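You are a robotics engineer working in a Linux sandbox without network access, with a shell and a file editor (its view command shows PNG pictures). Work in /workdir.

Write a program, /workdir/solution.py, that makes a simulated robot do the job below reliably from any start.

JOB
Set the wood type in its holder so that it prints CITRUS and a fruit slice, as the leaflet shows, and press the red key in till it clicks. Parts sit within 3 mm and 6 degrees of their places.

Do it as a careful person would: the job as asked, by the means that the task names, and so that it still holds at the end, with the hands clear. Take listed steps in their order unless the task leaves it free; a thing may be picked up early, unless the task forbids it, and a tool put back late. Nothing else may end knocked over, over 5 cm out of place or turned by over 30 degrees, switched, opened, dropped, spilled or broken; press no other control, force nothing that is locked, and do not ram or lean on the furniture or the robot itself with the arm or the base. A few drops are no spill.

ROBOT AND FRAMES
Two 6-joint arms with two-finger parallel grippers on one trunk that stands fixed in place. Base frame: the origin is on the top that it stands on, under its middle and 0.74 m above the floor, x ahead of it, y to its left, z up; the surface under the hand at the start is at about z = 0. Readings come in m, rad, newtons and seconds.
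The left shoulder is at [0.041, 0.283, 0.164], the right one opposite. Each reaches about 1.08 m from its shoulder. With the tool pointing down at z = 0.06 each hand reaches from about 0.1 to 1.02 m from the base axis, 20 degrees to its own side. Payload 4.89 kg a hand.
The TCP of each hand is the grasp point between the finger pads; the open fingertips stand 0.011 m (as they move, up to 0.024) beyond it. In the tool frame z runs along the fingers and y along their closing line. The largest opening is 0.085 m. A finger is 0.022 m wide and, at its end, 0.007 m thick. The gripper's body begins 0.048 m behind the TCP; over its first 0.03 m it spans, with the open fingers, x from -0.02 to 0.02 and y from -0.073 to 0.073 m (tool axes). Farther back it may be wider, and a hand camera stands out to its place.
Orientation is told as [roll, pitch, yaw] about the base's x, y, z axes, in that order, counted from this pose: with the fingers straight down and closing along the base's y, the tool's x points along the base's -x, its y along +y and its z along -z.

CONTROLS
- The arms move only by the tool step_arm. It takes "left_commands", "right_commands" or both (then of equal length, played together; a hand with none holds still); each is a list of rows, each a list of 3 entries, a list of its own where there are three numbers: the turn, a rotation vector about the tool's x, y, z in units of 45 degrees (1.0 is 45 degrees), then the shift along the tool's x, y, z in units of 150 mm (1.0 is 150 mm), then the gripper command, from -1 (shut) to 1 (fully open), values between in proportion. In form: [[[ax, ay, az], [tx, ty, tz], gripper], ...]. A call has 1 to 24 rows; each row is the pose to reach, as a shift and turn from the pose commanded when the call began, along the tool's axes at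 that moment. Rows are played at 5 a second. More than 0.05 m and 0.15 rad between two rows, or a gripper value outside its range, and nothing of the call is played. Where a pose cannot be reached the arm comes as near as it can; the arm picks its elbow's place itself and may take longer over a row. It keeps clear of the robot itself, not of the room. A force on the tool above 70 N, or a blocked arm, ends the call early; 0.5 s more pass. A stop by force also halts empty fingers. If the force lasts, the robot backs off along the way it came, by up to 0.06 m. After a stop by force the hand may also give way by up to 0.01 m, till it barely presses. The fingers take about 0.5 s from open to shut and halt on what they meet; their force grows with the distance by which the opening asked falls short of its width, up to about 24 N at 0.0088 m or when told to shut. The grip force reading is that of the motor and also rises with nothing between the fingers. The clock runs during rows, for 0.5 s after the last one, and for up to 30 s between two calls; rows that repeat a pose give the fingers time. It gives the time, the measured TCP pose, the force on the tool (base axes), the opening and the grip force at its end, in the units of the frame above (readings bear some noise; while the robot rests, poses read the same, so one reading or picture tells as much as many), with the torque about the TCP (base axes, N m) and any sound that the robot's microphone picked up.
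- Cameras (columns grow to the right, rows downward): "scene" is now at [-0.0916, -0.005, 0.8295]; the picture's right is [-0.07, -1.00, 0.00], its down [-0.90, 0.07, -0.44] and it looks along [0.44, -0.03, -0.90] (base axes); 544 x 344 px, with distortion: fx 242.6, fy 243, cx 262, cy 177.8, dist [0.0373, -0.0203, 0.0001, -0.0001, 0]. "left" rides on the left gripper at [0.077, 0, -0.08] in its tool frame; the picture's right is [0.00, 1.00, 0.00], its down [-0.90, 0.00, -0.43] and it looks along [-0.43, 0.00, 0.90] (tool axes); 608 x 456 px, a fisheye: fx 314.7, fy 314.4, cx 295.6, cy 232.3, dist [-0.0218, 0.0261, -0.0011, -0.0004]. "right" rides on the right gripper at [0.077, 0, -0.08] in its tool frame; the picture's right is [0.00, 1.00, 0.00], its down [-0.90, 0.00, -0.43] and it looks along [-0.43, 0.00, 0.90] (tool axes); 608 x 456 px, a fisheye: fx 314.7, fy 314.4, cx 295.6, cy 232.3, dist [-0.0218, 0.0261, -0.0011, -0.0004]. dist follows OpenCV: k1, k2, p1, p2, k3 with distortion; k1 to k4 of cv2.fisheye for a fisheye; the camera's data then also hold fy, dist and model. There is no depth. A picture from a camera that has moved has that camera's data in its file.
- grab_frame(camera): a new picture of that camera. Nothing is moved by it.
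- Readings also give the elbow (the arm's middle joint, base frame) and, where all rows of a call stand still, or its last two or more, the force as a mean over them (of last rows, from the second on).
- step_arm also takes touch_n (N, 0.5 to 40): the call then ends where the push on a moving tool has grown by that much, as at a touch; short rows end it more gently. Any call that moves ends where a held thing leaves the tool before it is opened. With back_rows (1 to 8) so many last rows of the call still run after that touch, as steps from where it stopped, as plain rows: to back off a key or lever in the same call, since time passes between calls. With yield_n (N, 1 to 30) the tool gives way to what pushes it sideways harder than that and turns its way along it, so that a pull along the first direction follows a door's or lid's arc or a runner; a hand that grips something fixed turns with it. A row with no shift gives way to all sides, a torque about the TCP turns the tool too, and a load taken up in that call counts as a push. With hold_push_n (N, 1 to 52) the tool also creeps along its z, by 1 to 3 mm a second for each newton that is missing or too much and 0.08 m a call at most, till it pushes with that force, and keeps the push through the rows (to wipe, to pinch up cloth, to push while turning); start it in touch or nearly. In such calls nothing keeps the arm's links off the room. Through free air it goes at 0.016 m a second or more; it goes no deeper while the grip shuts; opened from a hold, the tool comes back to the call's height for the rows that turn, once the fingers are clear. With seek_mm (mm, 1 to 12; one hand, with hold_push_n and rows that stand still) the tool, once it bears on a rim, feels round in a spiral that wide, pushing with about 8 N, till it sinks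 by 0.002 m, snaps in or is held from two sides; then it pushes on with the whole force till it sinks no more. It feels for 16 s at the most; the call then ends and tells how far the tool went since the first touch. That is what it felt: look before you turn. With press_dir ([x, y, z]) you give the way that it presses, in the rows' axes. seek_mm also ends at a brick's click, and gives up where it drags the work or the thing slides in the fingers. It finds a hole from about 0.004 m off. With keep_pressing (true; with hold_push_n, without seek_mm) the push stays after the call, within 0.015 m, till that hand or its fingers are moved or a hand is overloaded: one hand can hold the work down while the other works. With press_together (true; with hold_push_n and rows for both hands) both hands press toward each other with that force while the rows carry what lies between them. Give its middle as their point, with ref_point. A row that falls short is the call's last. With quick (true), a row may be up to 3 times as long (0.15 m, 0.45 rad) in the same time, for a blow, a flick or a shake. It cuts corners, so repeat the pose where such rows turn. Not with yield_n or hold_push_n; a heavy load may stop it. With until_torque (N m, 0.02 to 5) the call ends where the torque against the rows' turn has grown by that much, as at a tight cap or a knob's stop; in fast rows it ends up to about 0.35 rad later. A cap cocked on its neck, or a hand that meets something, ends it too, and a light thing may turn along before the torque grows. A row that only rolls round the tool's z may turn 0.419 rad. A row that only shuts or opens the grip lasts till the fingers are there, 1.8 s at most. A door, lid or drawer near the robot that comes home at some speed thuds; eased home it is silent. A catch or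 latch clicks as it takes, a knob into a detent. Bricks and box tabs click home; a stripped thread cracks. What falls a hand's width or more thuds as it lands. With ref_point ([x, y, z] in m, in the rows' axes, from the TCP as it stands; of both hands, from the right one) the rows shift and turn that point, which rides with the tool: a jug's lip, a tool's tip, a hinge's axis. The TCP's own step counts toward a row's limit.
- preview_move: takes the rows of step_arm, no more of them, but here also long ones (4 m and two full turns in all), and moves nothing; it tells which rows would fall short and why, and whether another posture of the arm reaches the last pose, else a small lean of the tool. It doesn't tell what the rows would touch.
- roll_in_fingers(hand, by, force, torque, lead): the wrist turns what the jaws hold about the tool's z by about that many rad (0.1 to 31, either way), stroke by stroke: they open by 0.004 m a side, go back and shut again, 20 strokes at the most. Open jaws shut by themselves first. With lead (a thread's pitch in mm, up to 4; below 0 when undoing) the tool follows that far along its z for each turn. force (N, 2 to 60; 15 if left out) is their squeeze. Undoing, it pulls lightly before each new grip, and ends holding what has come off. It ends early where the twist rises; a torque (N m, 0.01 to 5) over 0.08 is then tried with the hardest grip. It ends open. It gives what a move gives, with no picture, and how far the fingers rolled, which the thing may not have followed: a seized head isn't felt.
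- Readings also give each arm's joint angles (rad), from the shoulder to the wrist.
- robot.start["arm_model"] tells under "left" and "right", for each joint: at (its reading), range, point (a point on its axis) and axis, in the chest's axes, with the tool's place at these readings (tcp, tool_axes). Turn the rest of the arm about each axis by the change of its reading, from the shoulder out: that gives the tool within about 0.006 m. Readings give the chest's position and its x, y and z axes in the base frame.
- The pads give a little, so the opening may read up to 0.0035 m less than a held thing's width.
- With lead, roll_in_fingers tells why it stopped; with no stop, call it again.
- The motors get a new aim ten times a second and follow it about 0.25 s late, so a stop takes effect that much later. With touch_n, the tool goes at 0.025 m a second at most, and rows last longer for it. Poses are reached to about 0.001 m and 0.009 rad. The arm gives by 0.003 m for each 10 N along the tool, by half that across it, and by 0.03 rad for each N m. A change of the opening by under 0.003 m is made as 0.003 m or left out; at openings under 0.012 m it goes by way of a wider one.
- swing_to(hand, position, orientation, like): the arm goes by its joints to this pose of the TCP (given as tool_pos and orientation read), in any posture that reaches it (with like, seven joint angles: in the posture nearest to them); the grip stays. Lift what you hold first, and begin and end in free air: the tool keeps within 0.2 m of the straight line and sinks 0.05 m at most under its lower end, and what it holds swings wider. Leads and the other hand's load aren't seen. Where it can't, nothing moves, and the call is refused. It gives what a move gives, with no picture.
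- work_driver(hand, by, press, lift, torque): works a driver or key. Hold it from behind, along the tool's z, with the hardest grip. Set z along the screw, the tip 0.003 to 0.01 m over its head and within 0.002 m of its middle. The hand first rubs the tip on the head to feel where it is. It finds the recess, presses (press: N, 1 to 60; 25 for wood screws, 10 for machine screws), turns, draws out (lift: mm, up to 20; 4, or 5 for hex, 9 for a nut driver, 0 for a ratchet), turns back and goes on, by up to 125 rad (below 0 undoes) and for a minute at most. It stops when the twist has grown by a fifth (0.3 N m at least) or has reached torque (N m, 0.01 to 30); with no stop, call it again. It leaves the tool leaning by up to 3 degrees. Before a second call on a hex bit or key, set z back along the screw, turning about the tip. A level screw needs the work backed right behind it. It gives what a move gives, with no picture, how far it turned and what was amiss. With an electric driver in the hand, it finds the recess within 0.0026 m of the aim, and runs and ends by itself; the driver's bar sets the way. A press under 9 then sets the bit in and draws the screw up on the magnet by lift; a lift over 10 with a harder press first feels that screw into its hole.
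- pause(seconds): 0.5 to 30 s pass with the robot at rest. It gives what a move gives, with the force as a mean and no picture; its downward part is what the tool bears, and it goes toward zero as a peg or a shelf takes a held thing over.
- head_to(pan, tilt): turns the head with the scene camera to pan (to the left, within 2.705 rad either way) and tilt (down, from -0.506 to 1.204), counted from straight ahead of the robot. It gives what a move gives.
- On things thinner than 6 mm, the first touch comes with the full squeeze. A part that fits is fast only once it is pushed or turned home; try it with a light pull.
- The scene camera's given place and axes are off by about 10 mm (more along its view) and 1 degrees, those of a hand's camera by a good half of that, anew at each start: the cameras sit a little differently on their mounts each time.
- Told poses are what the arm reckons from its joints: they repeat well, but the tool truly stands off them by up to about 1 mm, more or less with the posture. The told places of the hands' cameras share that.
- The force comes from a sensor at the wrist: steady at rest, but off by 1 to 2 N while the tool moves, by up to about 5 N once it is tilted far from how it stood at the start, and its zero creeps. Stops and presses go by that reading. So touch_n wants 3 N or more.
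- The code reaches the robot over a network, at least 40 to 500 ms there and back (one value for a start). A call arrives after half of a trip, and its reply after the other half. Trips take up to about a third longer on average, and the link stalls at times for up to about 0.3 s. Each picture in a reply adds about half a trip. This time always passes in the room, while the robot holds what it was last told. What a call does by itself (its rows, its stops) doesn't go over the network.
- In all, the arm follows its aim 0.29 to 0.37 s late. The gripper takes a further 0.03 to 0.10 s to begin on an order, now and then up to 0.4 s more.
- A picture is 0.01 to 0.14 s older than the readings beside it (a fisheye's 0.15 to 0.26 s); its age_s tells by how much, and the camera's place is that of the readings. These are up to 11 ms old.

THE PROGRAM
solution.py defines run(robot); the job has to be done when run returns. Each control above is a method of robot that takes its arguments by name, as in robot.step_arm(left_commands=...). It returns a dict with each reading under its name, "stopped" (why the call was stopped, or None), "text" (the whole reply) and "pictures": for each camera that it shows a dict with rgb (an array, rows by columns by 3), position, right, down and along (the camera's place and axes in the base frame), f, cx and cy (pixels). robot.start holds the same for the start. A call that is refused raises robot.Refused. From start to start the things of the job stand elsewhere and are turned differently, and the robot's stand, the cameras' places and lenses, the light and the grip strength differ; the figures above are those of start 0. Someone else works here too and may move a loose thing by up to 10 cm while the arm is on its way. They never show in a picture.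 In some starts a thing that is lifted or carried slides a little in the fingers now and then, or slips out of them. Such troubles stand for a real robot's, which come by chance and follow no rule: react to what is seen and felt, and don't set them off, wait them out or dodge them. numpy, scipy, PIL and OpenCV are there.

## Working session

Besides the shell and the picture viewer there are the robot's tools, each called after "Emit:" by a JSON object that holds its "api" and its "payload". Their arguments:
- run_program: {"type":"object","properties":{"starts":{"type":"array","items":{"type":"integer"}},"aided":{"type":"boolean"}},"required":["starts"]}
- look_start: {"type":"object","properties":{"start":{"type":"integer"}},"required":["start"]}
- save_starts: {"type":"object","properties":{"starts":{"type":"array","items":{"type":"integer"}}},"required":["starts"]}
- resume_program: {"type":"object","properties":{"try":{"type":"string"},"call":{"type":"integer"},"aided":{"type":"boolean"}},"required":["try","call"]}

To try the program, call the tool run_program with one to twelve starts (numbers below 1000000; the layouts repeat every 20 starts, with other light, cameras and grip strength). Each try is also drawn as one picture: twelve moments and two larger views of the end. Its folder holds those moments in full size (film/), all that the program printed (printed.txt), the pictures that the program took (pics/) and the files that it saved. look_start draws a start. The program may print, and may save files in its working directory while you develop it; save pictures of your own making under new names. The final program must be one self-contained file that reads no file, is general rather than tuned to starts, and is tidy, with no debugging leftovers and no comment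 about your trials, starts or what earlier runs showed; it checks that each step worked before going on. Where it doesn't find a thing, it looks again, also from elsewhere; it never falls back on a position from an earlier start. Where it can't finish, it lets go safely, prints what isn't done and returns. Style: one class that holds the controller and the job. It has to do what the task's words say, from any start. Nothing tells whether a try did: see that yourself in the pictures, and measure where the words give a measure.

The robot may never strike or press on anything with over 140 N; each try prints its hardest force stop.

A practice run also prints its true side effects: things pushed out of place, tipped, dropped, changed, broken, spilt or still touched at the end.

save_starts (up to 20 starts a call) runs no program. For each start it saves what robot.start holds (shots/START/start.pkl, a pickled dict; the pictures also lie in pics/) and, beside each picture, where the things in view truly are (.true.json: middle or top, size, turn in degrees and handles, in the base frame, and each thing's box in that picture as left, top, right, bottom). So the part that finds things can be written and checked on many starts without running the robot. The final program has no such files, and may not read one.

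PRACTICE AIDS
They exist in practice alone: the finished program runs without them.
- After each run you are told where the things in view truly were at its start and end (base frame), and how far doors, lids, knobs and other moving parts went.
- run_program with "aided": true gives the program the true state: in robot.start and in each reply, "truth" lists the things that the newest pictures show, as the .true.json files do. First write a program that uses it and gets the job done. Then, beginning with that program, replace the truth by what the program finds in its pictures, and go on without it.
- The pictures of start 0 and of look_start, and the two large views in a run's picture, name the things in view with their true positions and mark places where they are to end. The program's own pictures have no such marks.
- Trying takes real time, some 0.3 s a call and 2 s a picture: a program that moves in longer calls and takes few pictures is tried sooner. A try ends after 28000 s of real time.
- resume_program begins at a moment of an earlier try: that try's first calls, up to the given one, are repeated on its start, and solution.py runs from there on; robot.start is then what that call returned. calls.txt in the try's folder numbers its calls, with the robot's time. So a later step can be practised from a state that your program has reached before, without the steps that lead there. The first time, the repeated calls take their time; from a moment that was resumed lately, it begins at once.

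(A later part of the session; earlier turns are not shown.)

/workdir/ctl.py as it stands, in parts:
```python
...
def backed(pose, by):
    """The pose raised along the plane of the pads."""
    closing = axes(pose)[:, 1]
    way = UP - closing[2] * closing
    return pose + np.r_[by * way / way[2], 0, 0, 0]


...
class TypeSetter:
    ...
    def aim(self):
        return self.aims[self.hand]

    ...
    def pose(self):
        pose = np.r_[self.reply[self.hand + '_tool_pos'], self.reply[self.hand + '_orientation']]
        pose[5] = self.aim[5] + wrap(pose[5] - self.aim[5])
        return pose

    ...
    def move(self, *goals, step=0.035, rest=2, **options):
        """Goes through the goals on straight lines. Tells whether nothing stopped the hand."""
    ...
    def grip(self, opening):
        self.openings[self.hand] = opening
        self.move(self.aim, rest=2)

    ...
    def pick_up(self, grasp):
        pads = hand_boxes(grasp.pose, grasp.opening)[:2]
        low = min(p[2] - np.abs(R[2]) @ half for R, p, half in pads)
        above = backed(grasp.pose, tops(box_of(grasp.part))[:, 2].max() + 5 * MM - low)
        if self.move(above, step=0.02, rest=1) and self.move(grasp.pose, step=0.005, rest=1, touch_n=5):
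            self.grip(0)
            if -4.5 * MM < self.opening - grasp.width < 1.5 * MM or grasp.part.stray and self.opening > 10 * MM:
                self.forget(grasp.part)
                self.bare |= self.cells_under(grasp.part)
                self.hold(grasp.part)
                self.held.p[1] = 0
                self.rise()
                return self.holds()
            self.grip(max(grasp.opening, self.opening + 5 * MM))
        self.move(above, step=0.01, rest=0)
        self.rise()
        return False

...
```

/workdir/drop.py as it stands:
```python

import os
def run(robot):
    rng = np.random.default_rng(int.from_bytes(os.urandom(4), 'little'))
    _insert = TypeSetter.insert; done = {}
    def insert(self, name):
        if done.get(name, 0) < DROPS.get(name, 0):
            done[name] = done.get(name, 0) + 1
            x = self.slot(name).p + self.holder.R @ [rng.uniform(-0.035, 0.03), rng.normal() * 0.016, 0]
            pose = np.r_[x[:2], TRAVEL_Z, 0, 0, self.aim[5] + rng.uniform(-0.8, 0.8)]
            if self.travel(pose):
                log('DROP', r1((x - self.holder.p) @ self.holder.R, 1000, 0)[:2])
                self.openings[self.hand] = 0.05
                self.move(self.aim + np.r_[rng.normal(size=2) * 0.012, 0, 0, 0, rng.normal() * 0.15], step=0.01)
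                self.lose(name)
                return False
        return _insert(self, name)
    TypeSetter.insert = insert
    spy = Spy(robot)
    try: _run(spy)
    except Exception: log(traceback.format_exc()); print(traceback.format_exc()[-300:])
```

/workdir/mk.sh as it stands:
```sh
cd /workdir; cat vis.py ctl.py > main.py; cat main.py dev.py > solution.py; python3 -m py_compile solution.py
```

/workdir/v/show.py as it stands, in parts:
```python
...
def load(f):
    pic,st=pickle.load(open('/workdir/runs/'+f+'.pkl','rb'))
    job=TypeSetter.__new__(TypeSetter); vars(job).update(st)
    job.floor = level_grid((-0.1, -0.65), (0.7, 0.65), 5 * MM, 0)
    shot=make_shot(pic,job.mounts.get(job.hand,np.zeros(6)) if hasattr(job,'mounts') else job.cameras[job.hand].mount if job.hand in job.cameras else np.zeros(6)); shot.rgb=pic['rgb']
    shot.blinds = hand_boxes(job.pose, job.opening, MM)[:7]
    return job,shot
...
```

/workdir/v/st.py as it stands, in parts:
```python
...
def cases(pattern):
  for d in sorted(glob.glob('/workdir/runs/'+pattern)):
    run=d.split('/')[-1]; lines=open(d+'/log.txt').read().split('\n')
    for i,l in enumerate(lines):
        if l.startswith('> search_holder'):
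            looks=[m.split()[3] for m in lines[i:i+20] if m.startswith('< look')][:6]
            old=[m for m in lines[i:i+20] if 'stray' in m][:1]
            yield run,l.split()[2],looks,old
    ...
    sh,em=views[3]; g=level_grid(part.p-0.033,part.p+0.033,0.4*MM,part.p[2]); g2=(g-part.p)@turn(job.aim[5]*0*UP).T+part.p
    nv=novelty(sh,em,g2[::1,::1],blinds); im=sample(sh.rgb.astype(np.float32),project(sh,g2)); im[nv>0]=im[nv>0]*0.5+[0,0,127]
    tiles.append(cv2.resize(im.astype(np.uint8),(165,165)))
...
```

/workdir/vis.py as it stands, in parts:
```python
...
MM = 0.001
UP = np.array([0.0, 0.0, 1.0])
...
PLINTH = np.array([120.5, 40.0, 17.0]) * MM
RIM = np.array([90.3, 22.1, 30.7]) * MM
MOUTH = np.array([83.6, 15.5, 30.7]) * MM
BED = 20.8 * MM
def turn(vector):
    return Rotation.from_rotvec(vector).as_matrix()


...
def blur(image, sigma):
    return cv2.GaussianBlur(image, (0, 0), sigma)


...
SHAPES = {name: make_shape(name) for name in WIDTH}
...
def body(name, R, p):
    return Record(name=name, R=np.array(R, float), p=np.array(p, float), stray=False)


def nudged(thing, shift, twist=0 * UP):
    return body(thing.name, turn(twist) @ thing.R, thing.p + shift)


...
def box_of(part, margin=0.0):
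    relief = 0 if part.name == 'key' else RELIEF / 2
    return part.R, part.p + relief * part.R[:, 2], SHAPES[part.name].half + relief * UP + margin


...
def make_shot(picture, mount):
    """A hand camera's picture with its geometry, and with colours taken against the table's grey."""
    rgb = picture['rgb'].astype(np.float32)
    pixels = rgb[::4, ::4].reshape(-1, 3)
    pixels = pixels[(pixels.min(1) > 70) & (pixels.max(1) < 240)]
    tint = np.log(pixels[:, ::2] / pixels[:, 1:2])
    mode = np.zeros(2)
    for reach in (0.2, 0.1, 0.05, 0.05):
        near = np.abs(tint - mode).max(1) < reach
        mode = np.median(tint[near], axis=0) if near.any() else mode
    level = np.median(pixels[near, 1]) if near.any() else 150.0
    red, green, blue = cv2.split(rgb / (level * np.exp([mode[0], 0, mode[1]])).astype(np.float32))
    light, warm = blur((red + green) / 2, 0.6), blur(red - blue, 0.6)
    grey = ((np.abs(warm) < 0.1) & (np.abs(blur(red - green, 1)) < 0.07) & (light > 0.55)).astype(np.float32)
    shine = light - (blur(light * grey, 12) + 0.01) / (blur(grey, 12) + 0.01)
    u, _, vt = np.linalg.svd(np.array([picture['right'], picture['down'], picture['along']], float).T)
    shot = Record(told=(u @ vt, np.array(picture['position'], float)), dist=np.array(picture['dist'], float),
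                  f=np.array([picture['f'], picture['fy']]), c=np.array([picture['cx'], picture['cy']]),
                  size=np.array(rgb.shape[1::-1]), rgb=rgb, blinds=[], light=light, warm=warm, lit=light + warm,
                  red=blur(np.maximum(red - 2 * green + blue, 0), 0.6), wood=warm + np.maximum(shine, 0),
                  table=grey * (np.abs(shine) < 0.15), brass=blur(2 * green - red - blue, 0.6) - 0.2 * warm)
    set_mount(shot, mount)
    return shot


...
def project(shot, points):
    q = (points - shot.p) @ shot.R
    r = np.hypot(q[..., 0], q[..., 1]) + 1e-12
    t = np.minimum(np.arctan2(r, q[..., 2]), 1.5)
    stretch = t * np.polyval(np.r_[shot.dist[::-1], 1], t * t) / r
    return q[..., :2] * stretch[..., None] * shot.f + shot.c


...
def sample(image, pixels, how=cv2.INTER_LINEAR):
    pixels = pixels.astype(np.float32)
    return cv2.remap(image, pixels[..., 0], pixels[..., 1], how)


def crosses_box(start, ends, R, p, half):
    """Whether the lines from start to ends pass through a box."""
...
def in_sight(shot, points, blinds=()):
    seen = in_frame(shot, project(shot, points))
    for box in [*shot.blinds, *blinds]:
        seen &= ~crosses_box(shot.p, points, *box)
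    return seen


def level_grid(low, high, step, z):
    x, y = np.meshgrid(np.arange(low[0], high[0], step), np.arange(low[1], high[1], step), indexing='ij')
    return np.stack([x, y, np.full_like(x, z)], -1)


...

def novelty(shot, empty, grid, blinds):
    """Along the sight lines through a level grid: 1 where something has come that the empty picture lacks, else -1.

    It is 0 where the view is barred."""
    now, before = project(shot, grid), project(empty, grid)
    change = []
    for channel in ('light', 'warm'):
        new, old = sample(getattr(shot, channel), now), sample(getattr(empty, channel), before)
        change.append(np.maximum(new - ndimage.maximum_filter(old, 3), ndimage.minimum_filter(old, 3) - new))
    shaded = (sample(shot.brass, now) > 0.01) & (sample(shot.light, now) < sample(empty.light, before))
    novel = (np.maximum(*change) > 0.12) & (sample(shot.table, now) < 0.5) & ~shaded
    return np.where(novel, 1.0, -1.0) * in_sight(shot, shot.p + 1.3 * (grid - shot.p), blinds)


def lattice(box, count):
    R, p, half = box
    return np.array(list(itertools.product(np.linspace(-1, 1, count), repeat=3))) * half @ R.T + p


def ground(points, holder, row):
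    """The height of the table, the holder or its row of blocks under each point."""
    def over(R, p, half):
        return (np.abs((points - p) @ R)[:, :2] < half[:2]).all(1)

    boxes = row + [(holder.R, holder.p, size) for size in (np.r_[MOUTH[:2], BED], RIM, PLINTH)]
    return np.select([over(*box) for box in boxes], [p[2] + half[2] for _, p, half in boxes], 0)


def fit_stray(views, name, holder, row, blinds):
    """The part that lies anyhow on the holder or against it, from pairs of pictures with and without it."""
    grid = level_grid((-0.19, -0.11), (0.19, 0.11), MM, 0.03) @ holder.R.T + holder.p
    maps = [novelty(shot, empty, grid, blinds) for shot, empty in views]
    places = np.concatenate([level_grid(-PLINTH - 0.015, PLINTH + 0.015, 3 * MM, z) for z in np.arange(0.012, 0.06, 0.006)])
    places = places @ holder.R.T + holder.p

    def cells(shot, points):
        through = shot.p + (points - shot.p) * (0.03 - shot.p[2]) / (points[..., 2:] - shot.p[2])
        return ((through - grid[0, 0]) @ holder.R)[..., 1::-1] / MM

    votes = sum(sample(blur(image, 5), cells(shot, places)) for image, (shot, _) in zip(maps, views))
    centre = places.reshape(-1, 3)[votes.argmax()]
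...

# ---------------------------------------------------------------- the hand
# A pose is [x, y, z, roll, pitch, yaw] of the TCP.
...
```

View /workdir/v/a.png

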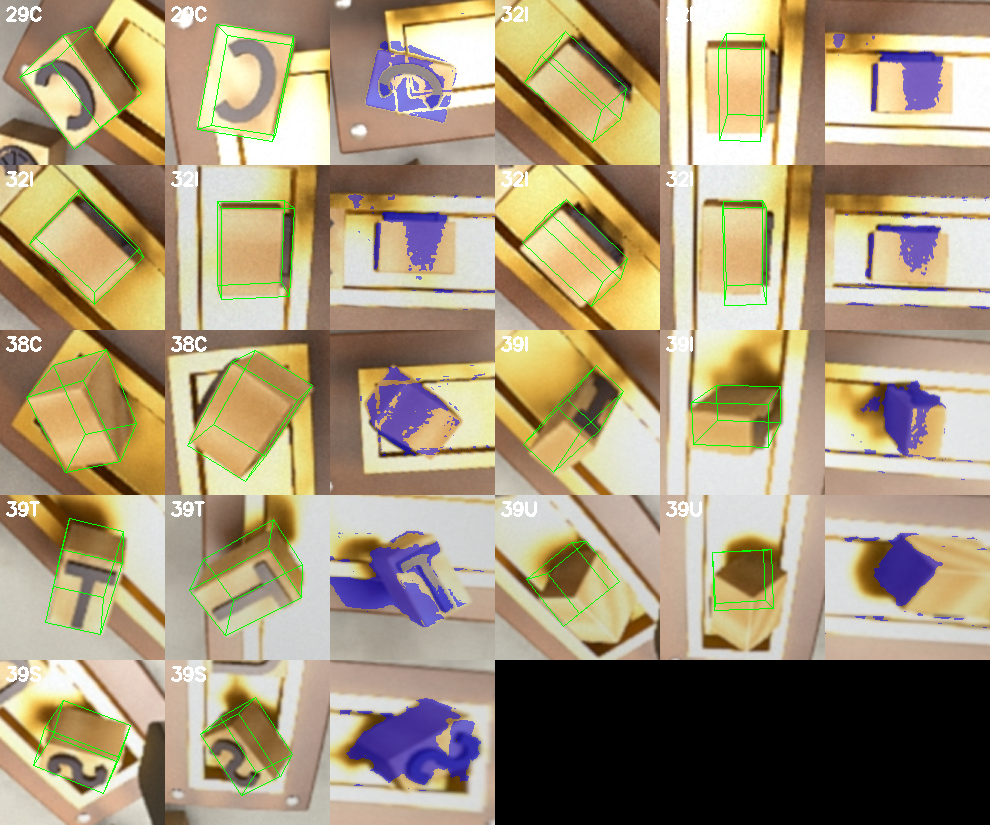

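```bash
cd /workdir/v; cat > a4.py <<'E'
from show import *
import re
np.set_printoptions(linewidth=200,precision=2,suppress=True)
exec(open('st.py').read().split('def boxlines')[0].split('tiles=[]')[1].join(['import glob\n','']))
for run,name,looks,old in cases('023_*'):
    if (run[-2:],name) not in (('32','I'),('39','U'),('39','I'),('38','C')) or float(old[0].split('sc')[-1])<0.5: continue
    c=np.array(eval(re.search(r'@(\[.*?\])',old[0]).group(1)))*MM
    job,sh=load(run+'/'+looks[3])
    pts=c+np.arange(-20,30,3)[:,None]*MM*-job.holder.R[:,0]; px=project(sh,pts[None])
    print(run,name)
    for ch in ('light','warm','brass'): print('  ',ch,sample(getattr(sh,ch),px)[0])
E
python3 a4.py | head -32
```

```text
023_start32 I
   light [1.34 1.34 0.64 1.25 1.26 1.25 1.22 1.15 1.16 1.13 1.15 1.19 1.22 1.34 1.32 1.34 1.34]
   warm [ 0.07  0.23  0.47  0.37  0.34  0.38  0.45  0.5   0.51  0.51  0.5   0.46  0.43 -0.09 -0.15 -0.15 -0.15]
   brass [ 0.19  0.32  0.    0.08  0.12  0.07  0.01 -0.02 -0.02 -0.04 -0.01  0.02  0.05  0.04  0.01  0.01  0.01]
023_start32 I
   light [1.36 1.32 0.91 1.27 1.27 1.23 1.18 1.15 1.15 1.17 1.2  1.23 1.25 1.37 1.34 1.35 1.35]
   warm [-0.08  0.02  0.44  0.32  0.34  0.4   0.49  0.5   0.51  0.5   0.44  0.41  0.31 -0.13 -0.13 -0.16 -0.17]
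   brass [ 0.08  0.1  -0.02  0.08  0.1   0.07 -0.01  0.01 -0.02 -0.    0.03  0.07  0.06  0.07  0.05  0.05  0.02]
023_start32 I
   light [1.35 1.35 0.75 1.29 1.3  1.26 1.2  1.18 1.15 1.15 1.18 1.22 1.25 1.36 1.37 1.35 1.37]
   warm [-0.12  0.02  0.46  0.27  0.3   0.38  0.46  0.5   0.52  0.5   0.45  0.43  0.38 -0.11 -0.13 -0.15 -0.16]
   brass [ 0.07  0.14 -0.01  0.15  0.13  0.09  0.01  0.01 -0.02 -0.    0.01  0.06  0.1   0.07  0.07  0.03  0.02]
023_start38 C
   light [1.42 0.99 1.15 1.2  1.15 1.13 1.13 1.16 1.18 1.2  1.27 1.3  1.26 1.31 1.49 1.49 1.5 ]
   warm [0.03 0.46 0.51 0.54 0.59 0.6  0.62 0.6  0.58 0.57 0.52 0.5  0.5  0.35 0.08 0.09 0.12]
   brass [ 0.11  0.02 -0.02  0.02 -0.   -0.01 -0.02 -0.    0.   -0.    0.02  0.04  0.03  0.2   0.24  0.25  0.27]
023_start39 I
   light [1.21 0.96 0.67 0.64 0.59 0.46 0.51 0.6  0.63 0.81 1.07 1.05 1.08 1.11 1.18 1.23 1.23]
   warm [ 0.6   0.74  0.6   0.57  0.52  0.43  0.33  0.38  0.45  0.48  0.52  0.57  0.56  0.53  0.22 -0.15 -0.15]
   brass [ 0.26  0.11  0.02  0.01  0.01  0.02 -0.02 -0.03 -0.03 -0.02  0.01 -0.01  0.02  0.07  0.04 -0.04 -0.04]
023_start39 U
   light [0.99 0.6  0.49 0.46 0.48 0.49 0.48 0.47 0.5  0.75 1.07 1.06 1.05 1.04 1.04 1.07 1.11]
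   warm [0.62 0.62 0.53 0.41 0.39 0.38 0.4  0.41 0.41 0.44 0.45 0.46 0.48 0.51 0.51 0.45 0.33]
   brass [ 0.15  0.03  0.03 -0.   -0.01 -0.02 -0.02 -0.03 -0.06 -0.02  0.05  0.05  0.04  0.03  0.04  0.07  0.12]
```

```bash
cd /workdir; python3 - <<'E'
s=open('vis.py').read()
s=s.replace("""table=grey * (np.abs(shine) < 0.15), brass=blur(2 * green - red - blue, 0.6) - 0.2 * warm)""","""table=grey * (np.abs(shine) < 0.15),
                  brass=blur(2 * green - red - blue, 0.6) - 0.2 * warm - 0.3 * np.maximum(light - 0.6, 0) ** 2)""")
s=s.replace("""    shaded = (sample(shot.brass, now) > 0.01) & (sample(shot.light, now) < sample(empty.light, before))
    novel = (np.maximum(*change) > 0.12) & (sample(shot.table, now) < 0.5) & ~shaded
    return np.where(novel, 1.0, -1.0) *""","""    novel = (np.maximum(*change) > 0.12) & (sample(shot.table, now) < 0.5)
    return np.where(novel, 1.0 * (sample(shot.brass, now) < 0), -1.0) *""")
s=s.replace("It is 0 where the view is barred.","It is 0 where the view is barred, and for shadows on the brass.")
open('vis.py','w').write(s)
E
sh mk.sh; cd v; python3 st.py '023_*'
```

```text
023_start29 C [231.1, -1.0, 31.1]/[-74.3, 6.3, -6.7] sc0.75 -> [230.9  -1.1  38.3] [0.01 0.01 1.  ] 0.64 6.3
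023_start32 I [225.3, 29.9, 29.5]/[-18.8, 66.8, -19.6] sc0.92 -> [227.6  30.1  31.8] [-0.92  0.01 -0.4 ] 0.9 5.9
023_start32 I [227.5, 24.6, 28.0]/[127.0, 76.1, -54.2] sc0.90 -> [227.3  24.5  28.6] [ 1.   -0.01 -0.09] 0.88 5.8
023_start32 I [230.2, 26.2, 28.1]/[59.9, 83.9, -121.9] sc0.94 -> [227.6  25.2  28.8] [ 1.    0.08 -0.03] 0.93 6.1
023_start38 C [282.7, -85.9, 32.7]/[-92.1, -39.9, 58.5] sc0.88 -> [279.8 -84.4  36.9] [-0.94 -0.33 -0.08] 0.82 5.9
023_start39 I [260.1, -2.6, 30.6]/[-11.5, 73.1, -12.9] sc0.88 -> [260.4  -3.2  32.6] [ 0.79 -0.08  0.61] 0.83 6.0
023_start39 T [282.3, 18.0, 39.6]/[-169.0, 12.1, 122.3] sc0.68 -> [282.5  20.   40.7] [-1.   -0.02 -0.01] 0.54 5.6
023_start39 U [268.4, 71.8, 26.1]/[-13.8, -4.3, -6.6] sc0.84 -> [268.   73.5  26.9] [ 0.01 -0.    1.  ] 0.61 6.1
023_start39 S [266.0, 82.3, 31.6]/[50.4, 11.0, 43.1] sc0.85 -> [265.5  81.4  35.9] [-0.93  0.36 -0.1 ] 0.73 5.9
```

View /workdir/v/a.png

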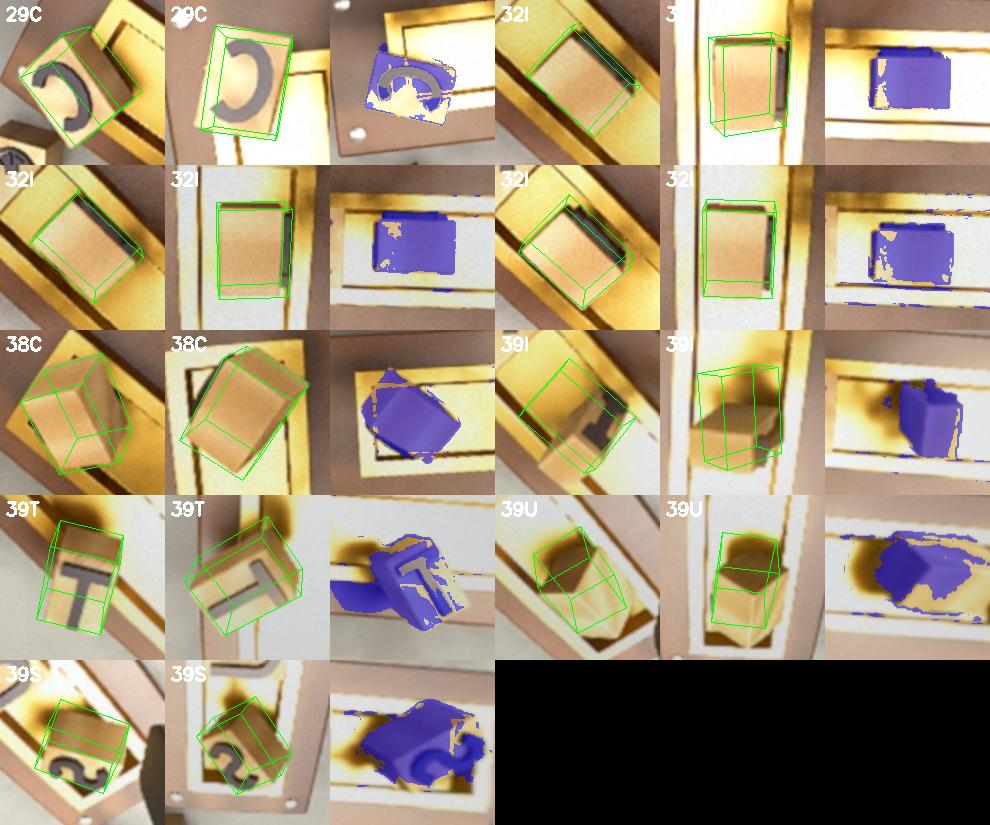

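```bash
cd /workdir; python3 - <<'E'
s=open('vis.py').read()
old=s[s.index('def novelty('):s.index('# ---------------------------------------------------------------- the hand')]
new='''def novelty(shot, empty, grid, blinds):
    """Two maps of what has come since the empty picture, along the sight lines through a level grid.

    The first is 1 on new things, -1 elsewhere, and 0 where that can't be told. The second is 1 on new edges."""
    now, before = project(shot, grid), project(empty, grid)
    change, edge = [], 0
    for channel in ('light', 'warm'):
        new, old = sample(getattr(shot, channel), now), sample(getattr(empty, channel), before)
        change.append(np.maximum(new - ndimage.maximum_filter(old, 3), ndimage.minimum_filter(old, 3) - new))
        edge += np.hypot(*np.gradient(new)) - ndimage.maximum_filter(np.hypot(*np.gradient(old)), 3) / 2
    novel = (np.maximum(*change) > 0.12) & (sample(shot.table, now) < 0.5)
    seen = in_sight(shot, shot.p + 1.3 * (grid - shot.p), blinds)
    return np.where(novel, 1.0 * (sample(shot.brass, now) < 0), -1.0) * seen, np.clip(edge / 0.12, 0, 1) * seen


def ground(points, holder, row):
    """The height of the table, the holder or its row of blocks under each point."""
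    def over(R, p, half):
        return (np.abs((points - p) @ R)[:, :2] < half[:2]).all(1)

    boxes = row + [(holder.R, holder.p, size) for size in (np.r_[MOUTH[:2], BED], RIM, PLINTH)]
    return np.select([over(*box) for box in boxes], [p[2] + half[2] for _, p, half in boxes], 0)


def fit_stray(views, name, holder, row, blinds):
    """The part that lies anyhow on the holder or against it, from pairs of pictures with and without it."""
    grid = level_grid((-0.19, -0.11), (0.19, 0.11), MM, 0.03) @ holder.R.T + holder.p
    areas, edges = zip(*[novelty(shot, empty, grid, blinds) for shot, empty in views])
    eyes = np.array([shot.p for shot, _ in views])[:, None]

    def read(maps, points):
        """What each view's map says along its sight lines to the points."""
        through = eyes + (points - eyes) * (0.03 - eyes[..., 2:]) / (points[..., 2:] - eyes[..., 2:])
        cells = ((through - grid[0, 0]) @ holder.R)[..., 1::-1] / MM
        return np.concatenate([sample(image, cell[None]) for image, cell in zip(maps, cells)])

    places = np.concatenate([level_grid(-PLINTH - 0.015, PLINTH + 0.015, 3 * MM, z) for z in np.arange(0.012, 0.06, 0.006)])
    places = places.reshape(-1, 3) @ holder.R.T + holder.p
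    centre = places[read([blur(area, 5) for area in areas], places).sum(0).argmax()]
    through = level_grid(centre - 0.036, centre + 0.036, 2.5 * MM, centre[2]).reshape(-1, 3)
    weights, ends = read([blur(area, 1) for area in areas], through), eyes + 1.5 * (through - eyes)
    cube = np.array(list(itertools.product(np.linspace(-1, 1, 7), repeat=3)))
    rims = cube[(np.abs(cube) == 1).sum(1) > 1]
    _, middle, half = box_of(body(name, np.eye(3), 0 * UP), -MM)

    def worth(part, edges):
        points = (cube * half + middle) @ part.R.T + part.p
        gap = (points[:, 2] - ground(points, holder, row)).min() - MM
        lines = rims * SHAPES[name].half
        shown = ((((eyes - part.p) @ part.R - lines) * np.trunc(rims)) > 0).any(-1)
        return ((weights * crosses_box(eyes, ends, *box_of(part))).sum() - 10 * abs(gap) / MM
                + 3 * ((read(edges, lines @ part.R.T + part.p) - 0.3) * shown).sum())

    def climb(part, spreads):
        for spread in spreads:
            soft = [blur(edge, 0.5 + 1.5 * spread) for edge in edges]
            trials = [nudged(part, random.normal(size=3) * 3 * MM * spread, random.normal(size=3) * 0.25 * spread)
                      for _ in range(24)]
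            part = max([part] + trials, key=lambda part: worth(part, soft))
        return part

    random = np.random.default_rng(0)
    parts = [body(name, turn(random.normal(size=3) * 3), centre) for _ in range(40)]
    for count, spreads in ((12, [1] * 5), (4, [0.6] * 8), (1, np.geomspace(0.5, 0.1, 12))):
        parts = sorted((climb(part, spreads) for part in parts), key=lambda part: -worth(part, edges))[:count]
    inside = weights[crosses_box(eyes, ends, *box_of(parts[0]))]
    parts[0].score = inside.sum() / max(np.abs(inside).sum(), 30 * len(views))
    return parts[0]


'''
s=s.replace(old,new)
open('vis.py','w').write(s)
s=open('v/st.py').read()
s=s.replace("nv=novelty(sh,em,g2[::1,::1],blinds);","nv=novelty(sh,em,g2[::1,::1],blinds)[1]-0.2;")
open('v/st.py','w').write(s)
E
sh mk.sh; cd v; python3 st.py '023_*'
```

```text
023_start29 C [231.1, -1.0, 31.1]/[-74.3, 6.3, -6.7] sc0.75 -> [231.7  -1.2  41.9] [ 0.01 -0.02 -1.  ] 0.66 7.7
023_start32 I [225.3, 29.9, 29.5]/[-18.8, 66.8, -19.6] sc0.92 -> [227.9  31.5  28.4] [-0.99  0.01 -0.1 ] 0.93 7.7
023_start32 I [227.5, 24.6, 28.0]/[127.0, 76.1, -54.2] sc0.90 -> [226.8  24.2  27. ] [-1.    0.05 -0.06] 0.86 7.8
023_start32 I [230.2, 26.2, 28.1]/[59.9, 83.9, -121.9] sc0.94 -> [230.3  26.4  27.8] [ 0.99 -0.06  0.09] 0.92 7.8
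023_start38 C [282.7, -85.9, 32.7]/[-92.1, -39.9, 58.5] sc0.88 -> [280.6 -86.3  37.5] [ 0.91 -0.4   0.12] 0.82 7.6
023_start39 I [260.1, -2.6, 30.6]/[-11.5, 73.1, -12.9] sc0.88 -> [263.5   1.8  37.8] [0.03 0.97 0.22] 0.78 7.8
023_start39 T [282.3, 18.0, 39.6]/[-169.0, 12.1, 122.3] sc0.68 -> [283.3  20.   41.3] [-1.   -0.02  0.04] 0.52 7.9
023_start39 U [268.4, 71.8, 26.1]/[-13.8, -4.3, -6.6] sc0.84 -> [268.9  72.5  26. ] [-0.97 -0.25  0.01] 0.63 8.2
023_start39 S [266.0, 82.3, 31.6]/[50.4, 11.0, 43.1] sc0.85 -> [266.4  83.3  35.5] [-0.31  0.25  0.92] 0.72 8.3
```

View /workdir/v/a.png

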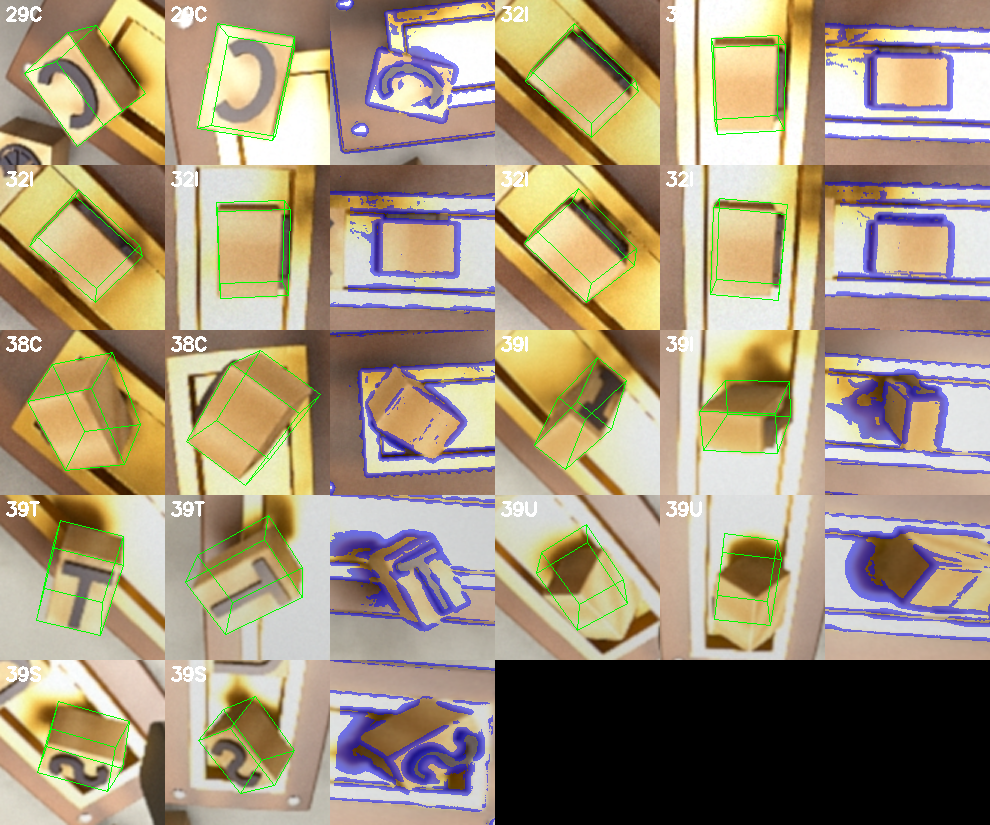

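```bash
cd /workdir; python3 - <<'E'
c=open('ctl.py').read()
c=c.replace("""        if self.move(above, step=0.02, rest=1) and self.move(grasp.pose, step=0.005, rest=1, touch_n=5):
            self.grip(0)
""","""        if self.move(above, step=0.02, rest=1):
            self.move(backed(grasp.pose, -1.5 * MM * grasp.part.stray), step=0.005, rest=1, touch_n=5)
        if np.linalg.norm(self.pose[:3] - grasp.pose[:3]) < 3 * MM:
            self.grip(0)
""")
open('ctl.py','w').write(c)
d=open('drop.py').read()
d=d.replace("            pose = np.r_[x[:2]","            if rng.random() < 0.45: x = x + (self.aim[:3] - x) * rng.uniform(0.2, 0.9)\n            pose = np.r_[x[:2]")
open('drop.py','w').write(d)
E
sh mk.sh; (echo "DROPS = dict.fromkeys(ROW, 1)"; cat drop.py) >> solution.py; cat sumlog.py
```

```text
import sys,glob,re
for d in sorted(sum([glob.glob('runs/'+a) for a in sys.argv[1:]],[])):
    L=open(d+'/log.txt').read().split('\n'); o=[]
    for i,l in enumerate(L):
        if l.startswith('> set_part'): o.append('\n  '+l.split()[2]+':')
        elif l.startswith('> pick_up'): o.append(l.split()[2])
        elif l.startswith('< pick_up False'): o.append('MISS')
        elif l.startswith('< insert False'): o.append('INSERT-FAIL')
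        elif l.startswith('> change_hands'): o.append('CHANGE')
        elif l.startswith('< plan None'): o.append('noplan')
        elif l.startswith('< check_hold False'): o.append('HOLD?')
        elif l.startswith('< is_set False'): o.append('NOTSET')
        elif l.startswith('    stray'): o.append('STRAY'+l.split()[-1])
        elif l.startswith('DROP'): o.append('\n '+l)
        elif 'Traceback' in l: o.append('CRASH')
        elif l.startswith('      #'):
            n=l.split()[0]
            if 'seek_mm' in l: o.append('seek')
            if 'heard' in l: o.append(re.search(r"'heard', ([^)]*)",l).group(1)+n)
            if 'stopped in' in l and 'TOUCH' not in l and 'seek_mm' not in l: o.append('STOP'+n+'['+l.split('hand):')[-1][:60]+']')
            if 'out of reach' in l: o.append('OOR'+n)
    s=' '.join(o)
    s=re.sub(r'\n  (\w+): set (?=\n|$)',r'',s+' ')
    print(d[5:],s.replace('\n',' |'))
```

Emit:
{"api": "run_program", "payload": {"starts": [38,39,32,29]}}

```text
start 38: the program ran to its end; ended at 837 s after 438 calls; force stops 0; side effects: none; picture: runs/024_start38/film.png
truly, at the start (base frame, m): letter c block middle [0.123, 0.198, 0.012], turned 93.0 degrees; letter i block middle [0.438, -0.096, 0.012], turned -154.0 degrees; letter t block middle [0.381, -0.234, 0.012], turned -138.0 degrees; letter r block middle [0.181, 0.137, 0.012], turned 61.0 degrees; letter u block middle [0.332, -0.176, 0.012], turned 42.0 degrees; letter s block middle [0.201, -0.049, 0.012], turned 111.0 degrees; fruit slice block middle [0.175, 0.017, 0.012], turned -162.0 degrees; leaflet middle [0.581, -0.039, 0.133], turned -87.0 degrees; leaflet middle [0.632, -0.699, 0.133], turned -87.0 degrees; blue whole pan middle [0.391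, -0.455, 0.006], turned -80.0 degrees; black whole pan middle [0.394, -0.509, 0.006], turned -89.0 degrees; orange whole pan middle [0.324, -0.432, 0.006], turned -95.0 degrees; yellow whole pan middle [0.321, -0.378, 0.006], turned -95.0 degrees; letter o block middle [0.317, 0.226, 0.012], turned -92.0 degrees; brown whole pan middle [0.327, -0.486, 0.006], turned -81.0 degrees; green whole pan middle [0.33, -0.54, 0.006], turned -88.0 degrees
truly, at the end (base frame, m): letter c block middle [0.284, -0.089, 0.033], turned -87.0 degrees; letter i block middle [0.283, -0.072, 0.033], turned -87.0 degrees; letter t block middle [0.282, -0.056, 0.033], turned -87.0 degrees; letter r block middle [0.192, -0.03, 0.015], turned 124.0 degrees; letter u block middle [0.332, -0.176, 0.012], turned 42.0 degrees; letter s block middle [0.202, -0.054, 0.012], turned 119.0 degrees; fruit slice block middle [0.175, 0.017, 0.012], turned -162.0 degrees; locking key middle [0.203, -0.299, 0.008], turned 92.0 degrees; letter o block middle [0.317, 0.226, 0.012], turned -92.0 degrees; leaflet middle [0.581, -0.039, 0.133], turned -87.0 degrees; letter e block middle [0.264, -0.268, 0.012], turned -94.0 degrees; yellow whole pan middle [0.321, -0.378, 0.006], turned -95.0 degrees; pink whole pan middle [0.255, -0.382, 0.006], turned -84.0 degrees
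truly, parts that move: white card box left front ear turns from 90 (shut) to 0 (open) degrees: -0 at the start, -0 to -0 on the way, -0 at the end; white card box inner wall turns from 90 (shut) to 0 (open) degrees: -0 at the start, -0 to -0 on the way, -0 at the end; white card box wall top turns from 90 (shut) to 0 (open) degrees: -0 at the start, -0 to -0 on the way, -0 at the end; white card box front wall turns from 90 (shut) to 0 (open) degrees: -0 at the start, -0 to -0 on the way, -0 at the end; white card box left side turns from 90 (shut) to 0 (open) degrees: 0 at the start, 0 to 0 on the way, 0 at the end
Not done: the holder was not found. Still to set: R, U, S, slice, key.

start 39: the program ran to its end; ended at 667 s after 389 calls; force stops 0; side effects: none; picture: runs/024_start39/film.png
truly, at the start (base frame, m): letter c block middle [0.433, 0.228, 0.012], turned -1.0 degrees; letter i block middle [0.446, -0.203, 0.012], turned -52.0 degrees; letter t block middle [0.37, -0.212, 0.012], turned 172.0 degrees; letter r block middle [0.39, 0.003, 0.012], turned 110.0 degrees; letter u block middle [0.333, -0.134, 0.012], turned 144.0 degrees; letter s block middle [0.099, -0.025, 0.012], turned 1.0 degrees; fruit slice block middle [0.318, 0.188, 0.012], turned -175.0 degrees; locking key middle [0.336, -0.269, 0.008], turned 57.0 degrees; leaflet middle [0.568, 0.067, 0.133], turned -94.0 degrees; letter o block middle [0.333, 0.265, 0.012], turned -99.0 degrees
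truly, at the end (base frame, m): letter c block middle [0.26, -0.043, 0.033], turned -94.0 degrees; letter i block middle [0.16, 0.0, 0.007], turned -90.0 degrees; letter t block middle [0.37, -0.212, 0.012], turned 172.0 degrees; letter r block middle [0.39, 0.003, 0.012], turned 110.0 degrees; letter u block middle [0.333, -0.134, 0.012], turned 144.0 degrees; letter s block middle [0.099, -0.025, 0.012], turned 1.0 degrees; fruit slice block middle [0.318, 0.188, 0.012], turned -175.0 degrees; locking key middle [0.336, -0.269, 0.008], turned 57.0 degrees; letter e block middle [0.216, -0.218, 0.012], turned -101.0 degrees; letter o block middle [0.333, 0.265, 0.012], turned -99.0 degrees; pink whole pan middle [0.192, -0.329, 0.006], turned -92.0 degrees; yellow whole pan middle [0.258, -0.334, 0.006], turned -103.0 degrees; leaflet middle [0.57, 0.068, 0.133], turned -93.0 degrees; purple whole pan middle [0.188, -0.383, 0.006], turned -99.0 degrees
truly, parts that move: white card box left front ear turns from 90 (shut) to 0 (open) degrees: -0 at the start, -0 to -0 on the way, -0 at the end
Not done: the I could not be set. Still to set: I, T, R, U, S, slice, key.

start 32: the program ran to its end; ended at 1209 s after 676 calls; force stops 0; side effects: none; picture: runs/024_start32/film.png
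truly, at the start (base frame, m): letter c block middle [0.216, 0.286, 0.012], turned -12.0 degrees; letter i block middle [0.145, 0.032, 0.012], turned 23.0 degrees; letter t block middle [0.367, -0.256, 0.012], turned -156.0 degrees; letter r block middle [0.312, 0.171, 0.012], turned -101.0 degrees; letter u block middle [0.35, -0.177, 0.012], turned -53.0 degrees; letter s block middle [0.064, 0.116, 0.012], turned 49.0 degrees; fruit slice block middle [0.31, 0.238, 0.012], turned 148.0 degrees; locking key middle [0.375, 0.037, 0.008], turned 101.0 degrees; leaflet middle [0.534, 0.107, 0.133], turned -90.0 degrees; letter o block middle [0.285, 0.296, 0.012], turned -96.0 degrees
truly, at the end (base frame, m): letter c block middle [0.227, -0.015, 0.033], turned -91.0 degrees; letter i block middle [0.228, 0.002, 0.033], turned 89.0 degrees; letter t block middle [0.229, 0.019, 0.033], turned -91.0 degrees; letter r block middle [0.229, 0.04, 0.033], turned -92.0 degrees; letter u block middle [0.23, 0.062, 0.033], turned -92.0 degrees; letter s block middle [0.23, 0.083, 0.033], turned -92.0 degrees; fruit slice block middle [0.23, 0.108, 0.033], turned 88.0 degrees; locking key middle [0.231, 0.133, 0.031], turned -91.0 degrees; letter o block middle [0.285, 0.296, 0.012], turned -96.0 degrees; letter e block middle [0.193, -0.191, 0.012], turned -98.0 degrees; leaflet middle [0.534, 0.107, 0.133], turned -90.0 degrees; yellow whole pan middle [0.241, -0.306, 0.006], turned -100.0 degrees; pink whole pan middle [0.175, -0.304, 0.006], turned -89.0 degrees

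start 29: the program ran to its end; ended at 1556 s after 775 calls; force stops 0; side effects: none; picture: runs/024_start29/film.png
truly, at the start (base frame, m): letter c block middle [0.269, 0.232, 0.012], turned 110.0 degrees; letter i block middle [0.122, 0.062, 0.012], turned 80.0 degrees; letter t block middle [0.374, 0.189, 0.012], turned 34.0 degrees; letter r block middle [0.04, 0.209, 0.012], turned 40.0 degrees; letter u block middle [0.255, -0.225, 0.012], turned 146.0 degrees; letter s block middle [0.364, 0.029, 0.012], turned -15.0 degrees; fruit slice block middle [0.293, -0.006, 0.012], turned -150.0 degrees; locking key middle [0.177, -0.1, 0.008], turned 136.0 degrees; leaflet middle [0.515, 0.122, 0.133], turned -82.0 degrees; letter o block middle [0.234, 0.323, 0.012], turned -88.0 degrees
truly, at the end (base frame, m): letter c block middle [0.222, 0.006, 0.033], turned -83.0 degrees; letter i block middle [0.22, 0.023, 0.033], turned 97.0 degrees; letter t block middle [0.218, 0.04, 0.033], turned -83.0 degrees; letter r block middle [0.216, 0.06, 0.033], turned -83.0 degrees; letter u block middle [0.213, 0.083, 0.033], turned -83.0 degrees; letter s block middle [0.21, 0.104, 0.033], turned -83.0 degrees; fruit slice block middle [0.207, 0.128, 0.033], turned -83.0 degrees; locking key middle [0.204, 0.153, 0.031], turned -84.0 degrees; letter o block middle [0.234, 0.323, 0.012], turned -88.0 degrees; leaflet middle [0.515, 0.122, 0.133], turned -82.0 degrees; letter e block middle [0.213, -0.173, 0.012], turned -90.0 degrees; pocket paint tin middle [-0.043, 0.788, 0.009], turned -80.0 degrees; yellow whole pan middle [0.277, -0.28, 0.006], turned -91.0 degrees; pink whole pan middle [0.212, -0.287, 0.006], turned -80.0 degrees
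truly, parts that move: white card box inner wall turns from 90 (shut) to 0 (open) degrees: -0 at the start, -0 to -0 on the way, -0 at the end; white card box wall top turns from 90 (shut) to 0 (open) degrees: -0 at the start, -0 to -0 on the way, -0 at the end; white card box front wall turns from 90 (shut) to 0 (open) degrees: -0 at the start, -0 to -0 on the way, -0 at the end; white card box left front ear turns from 90 (shut) to 0 (open) degrees: -0 at the start, -0 to -0 on the way, -0 at the end
```

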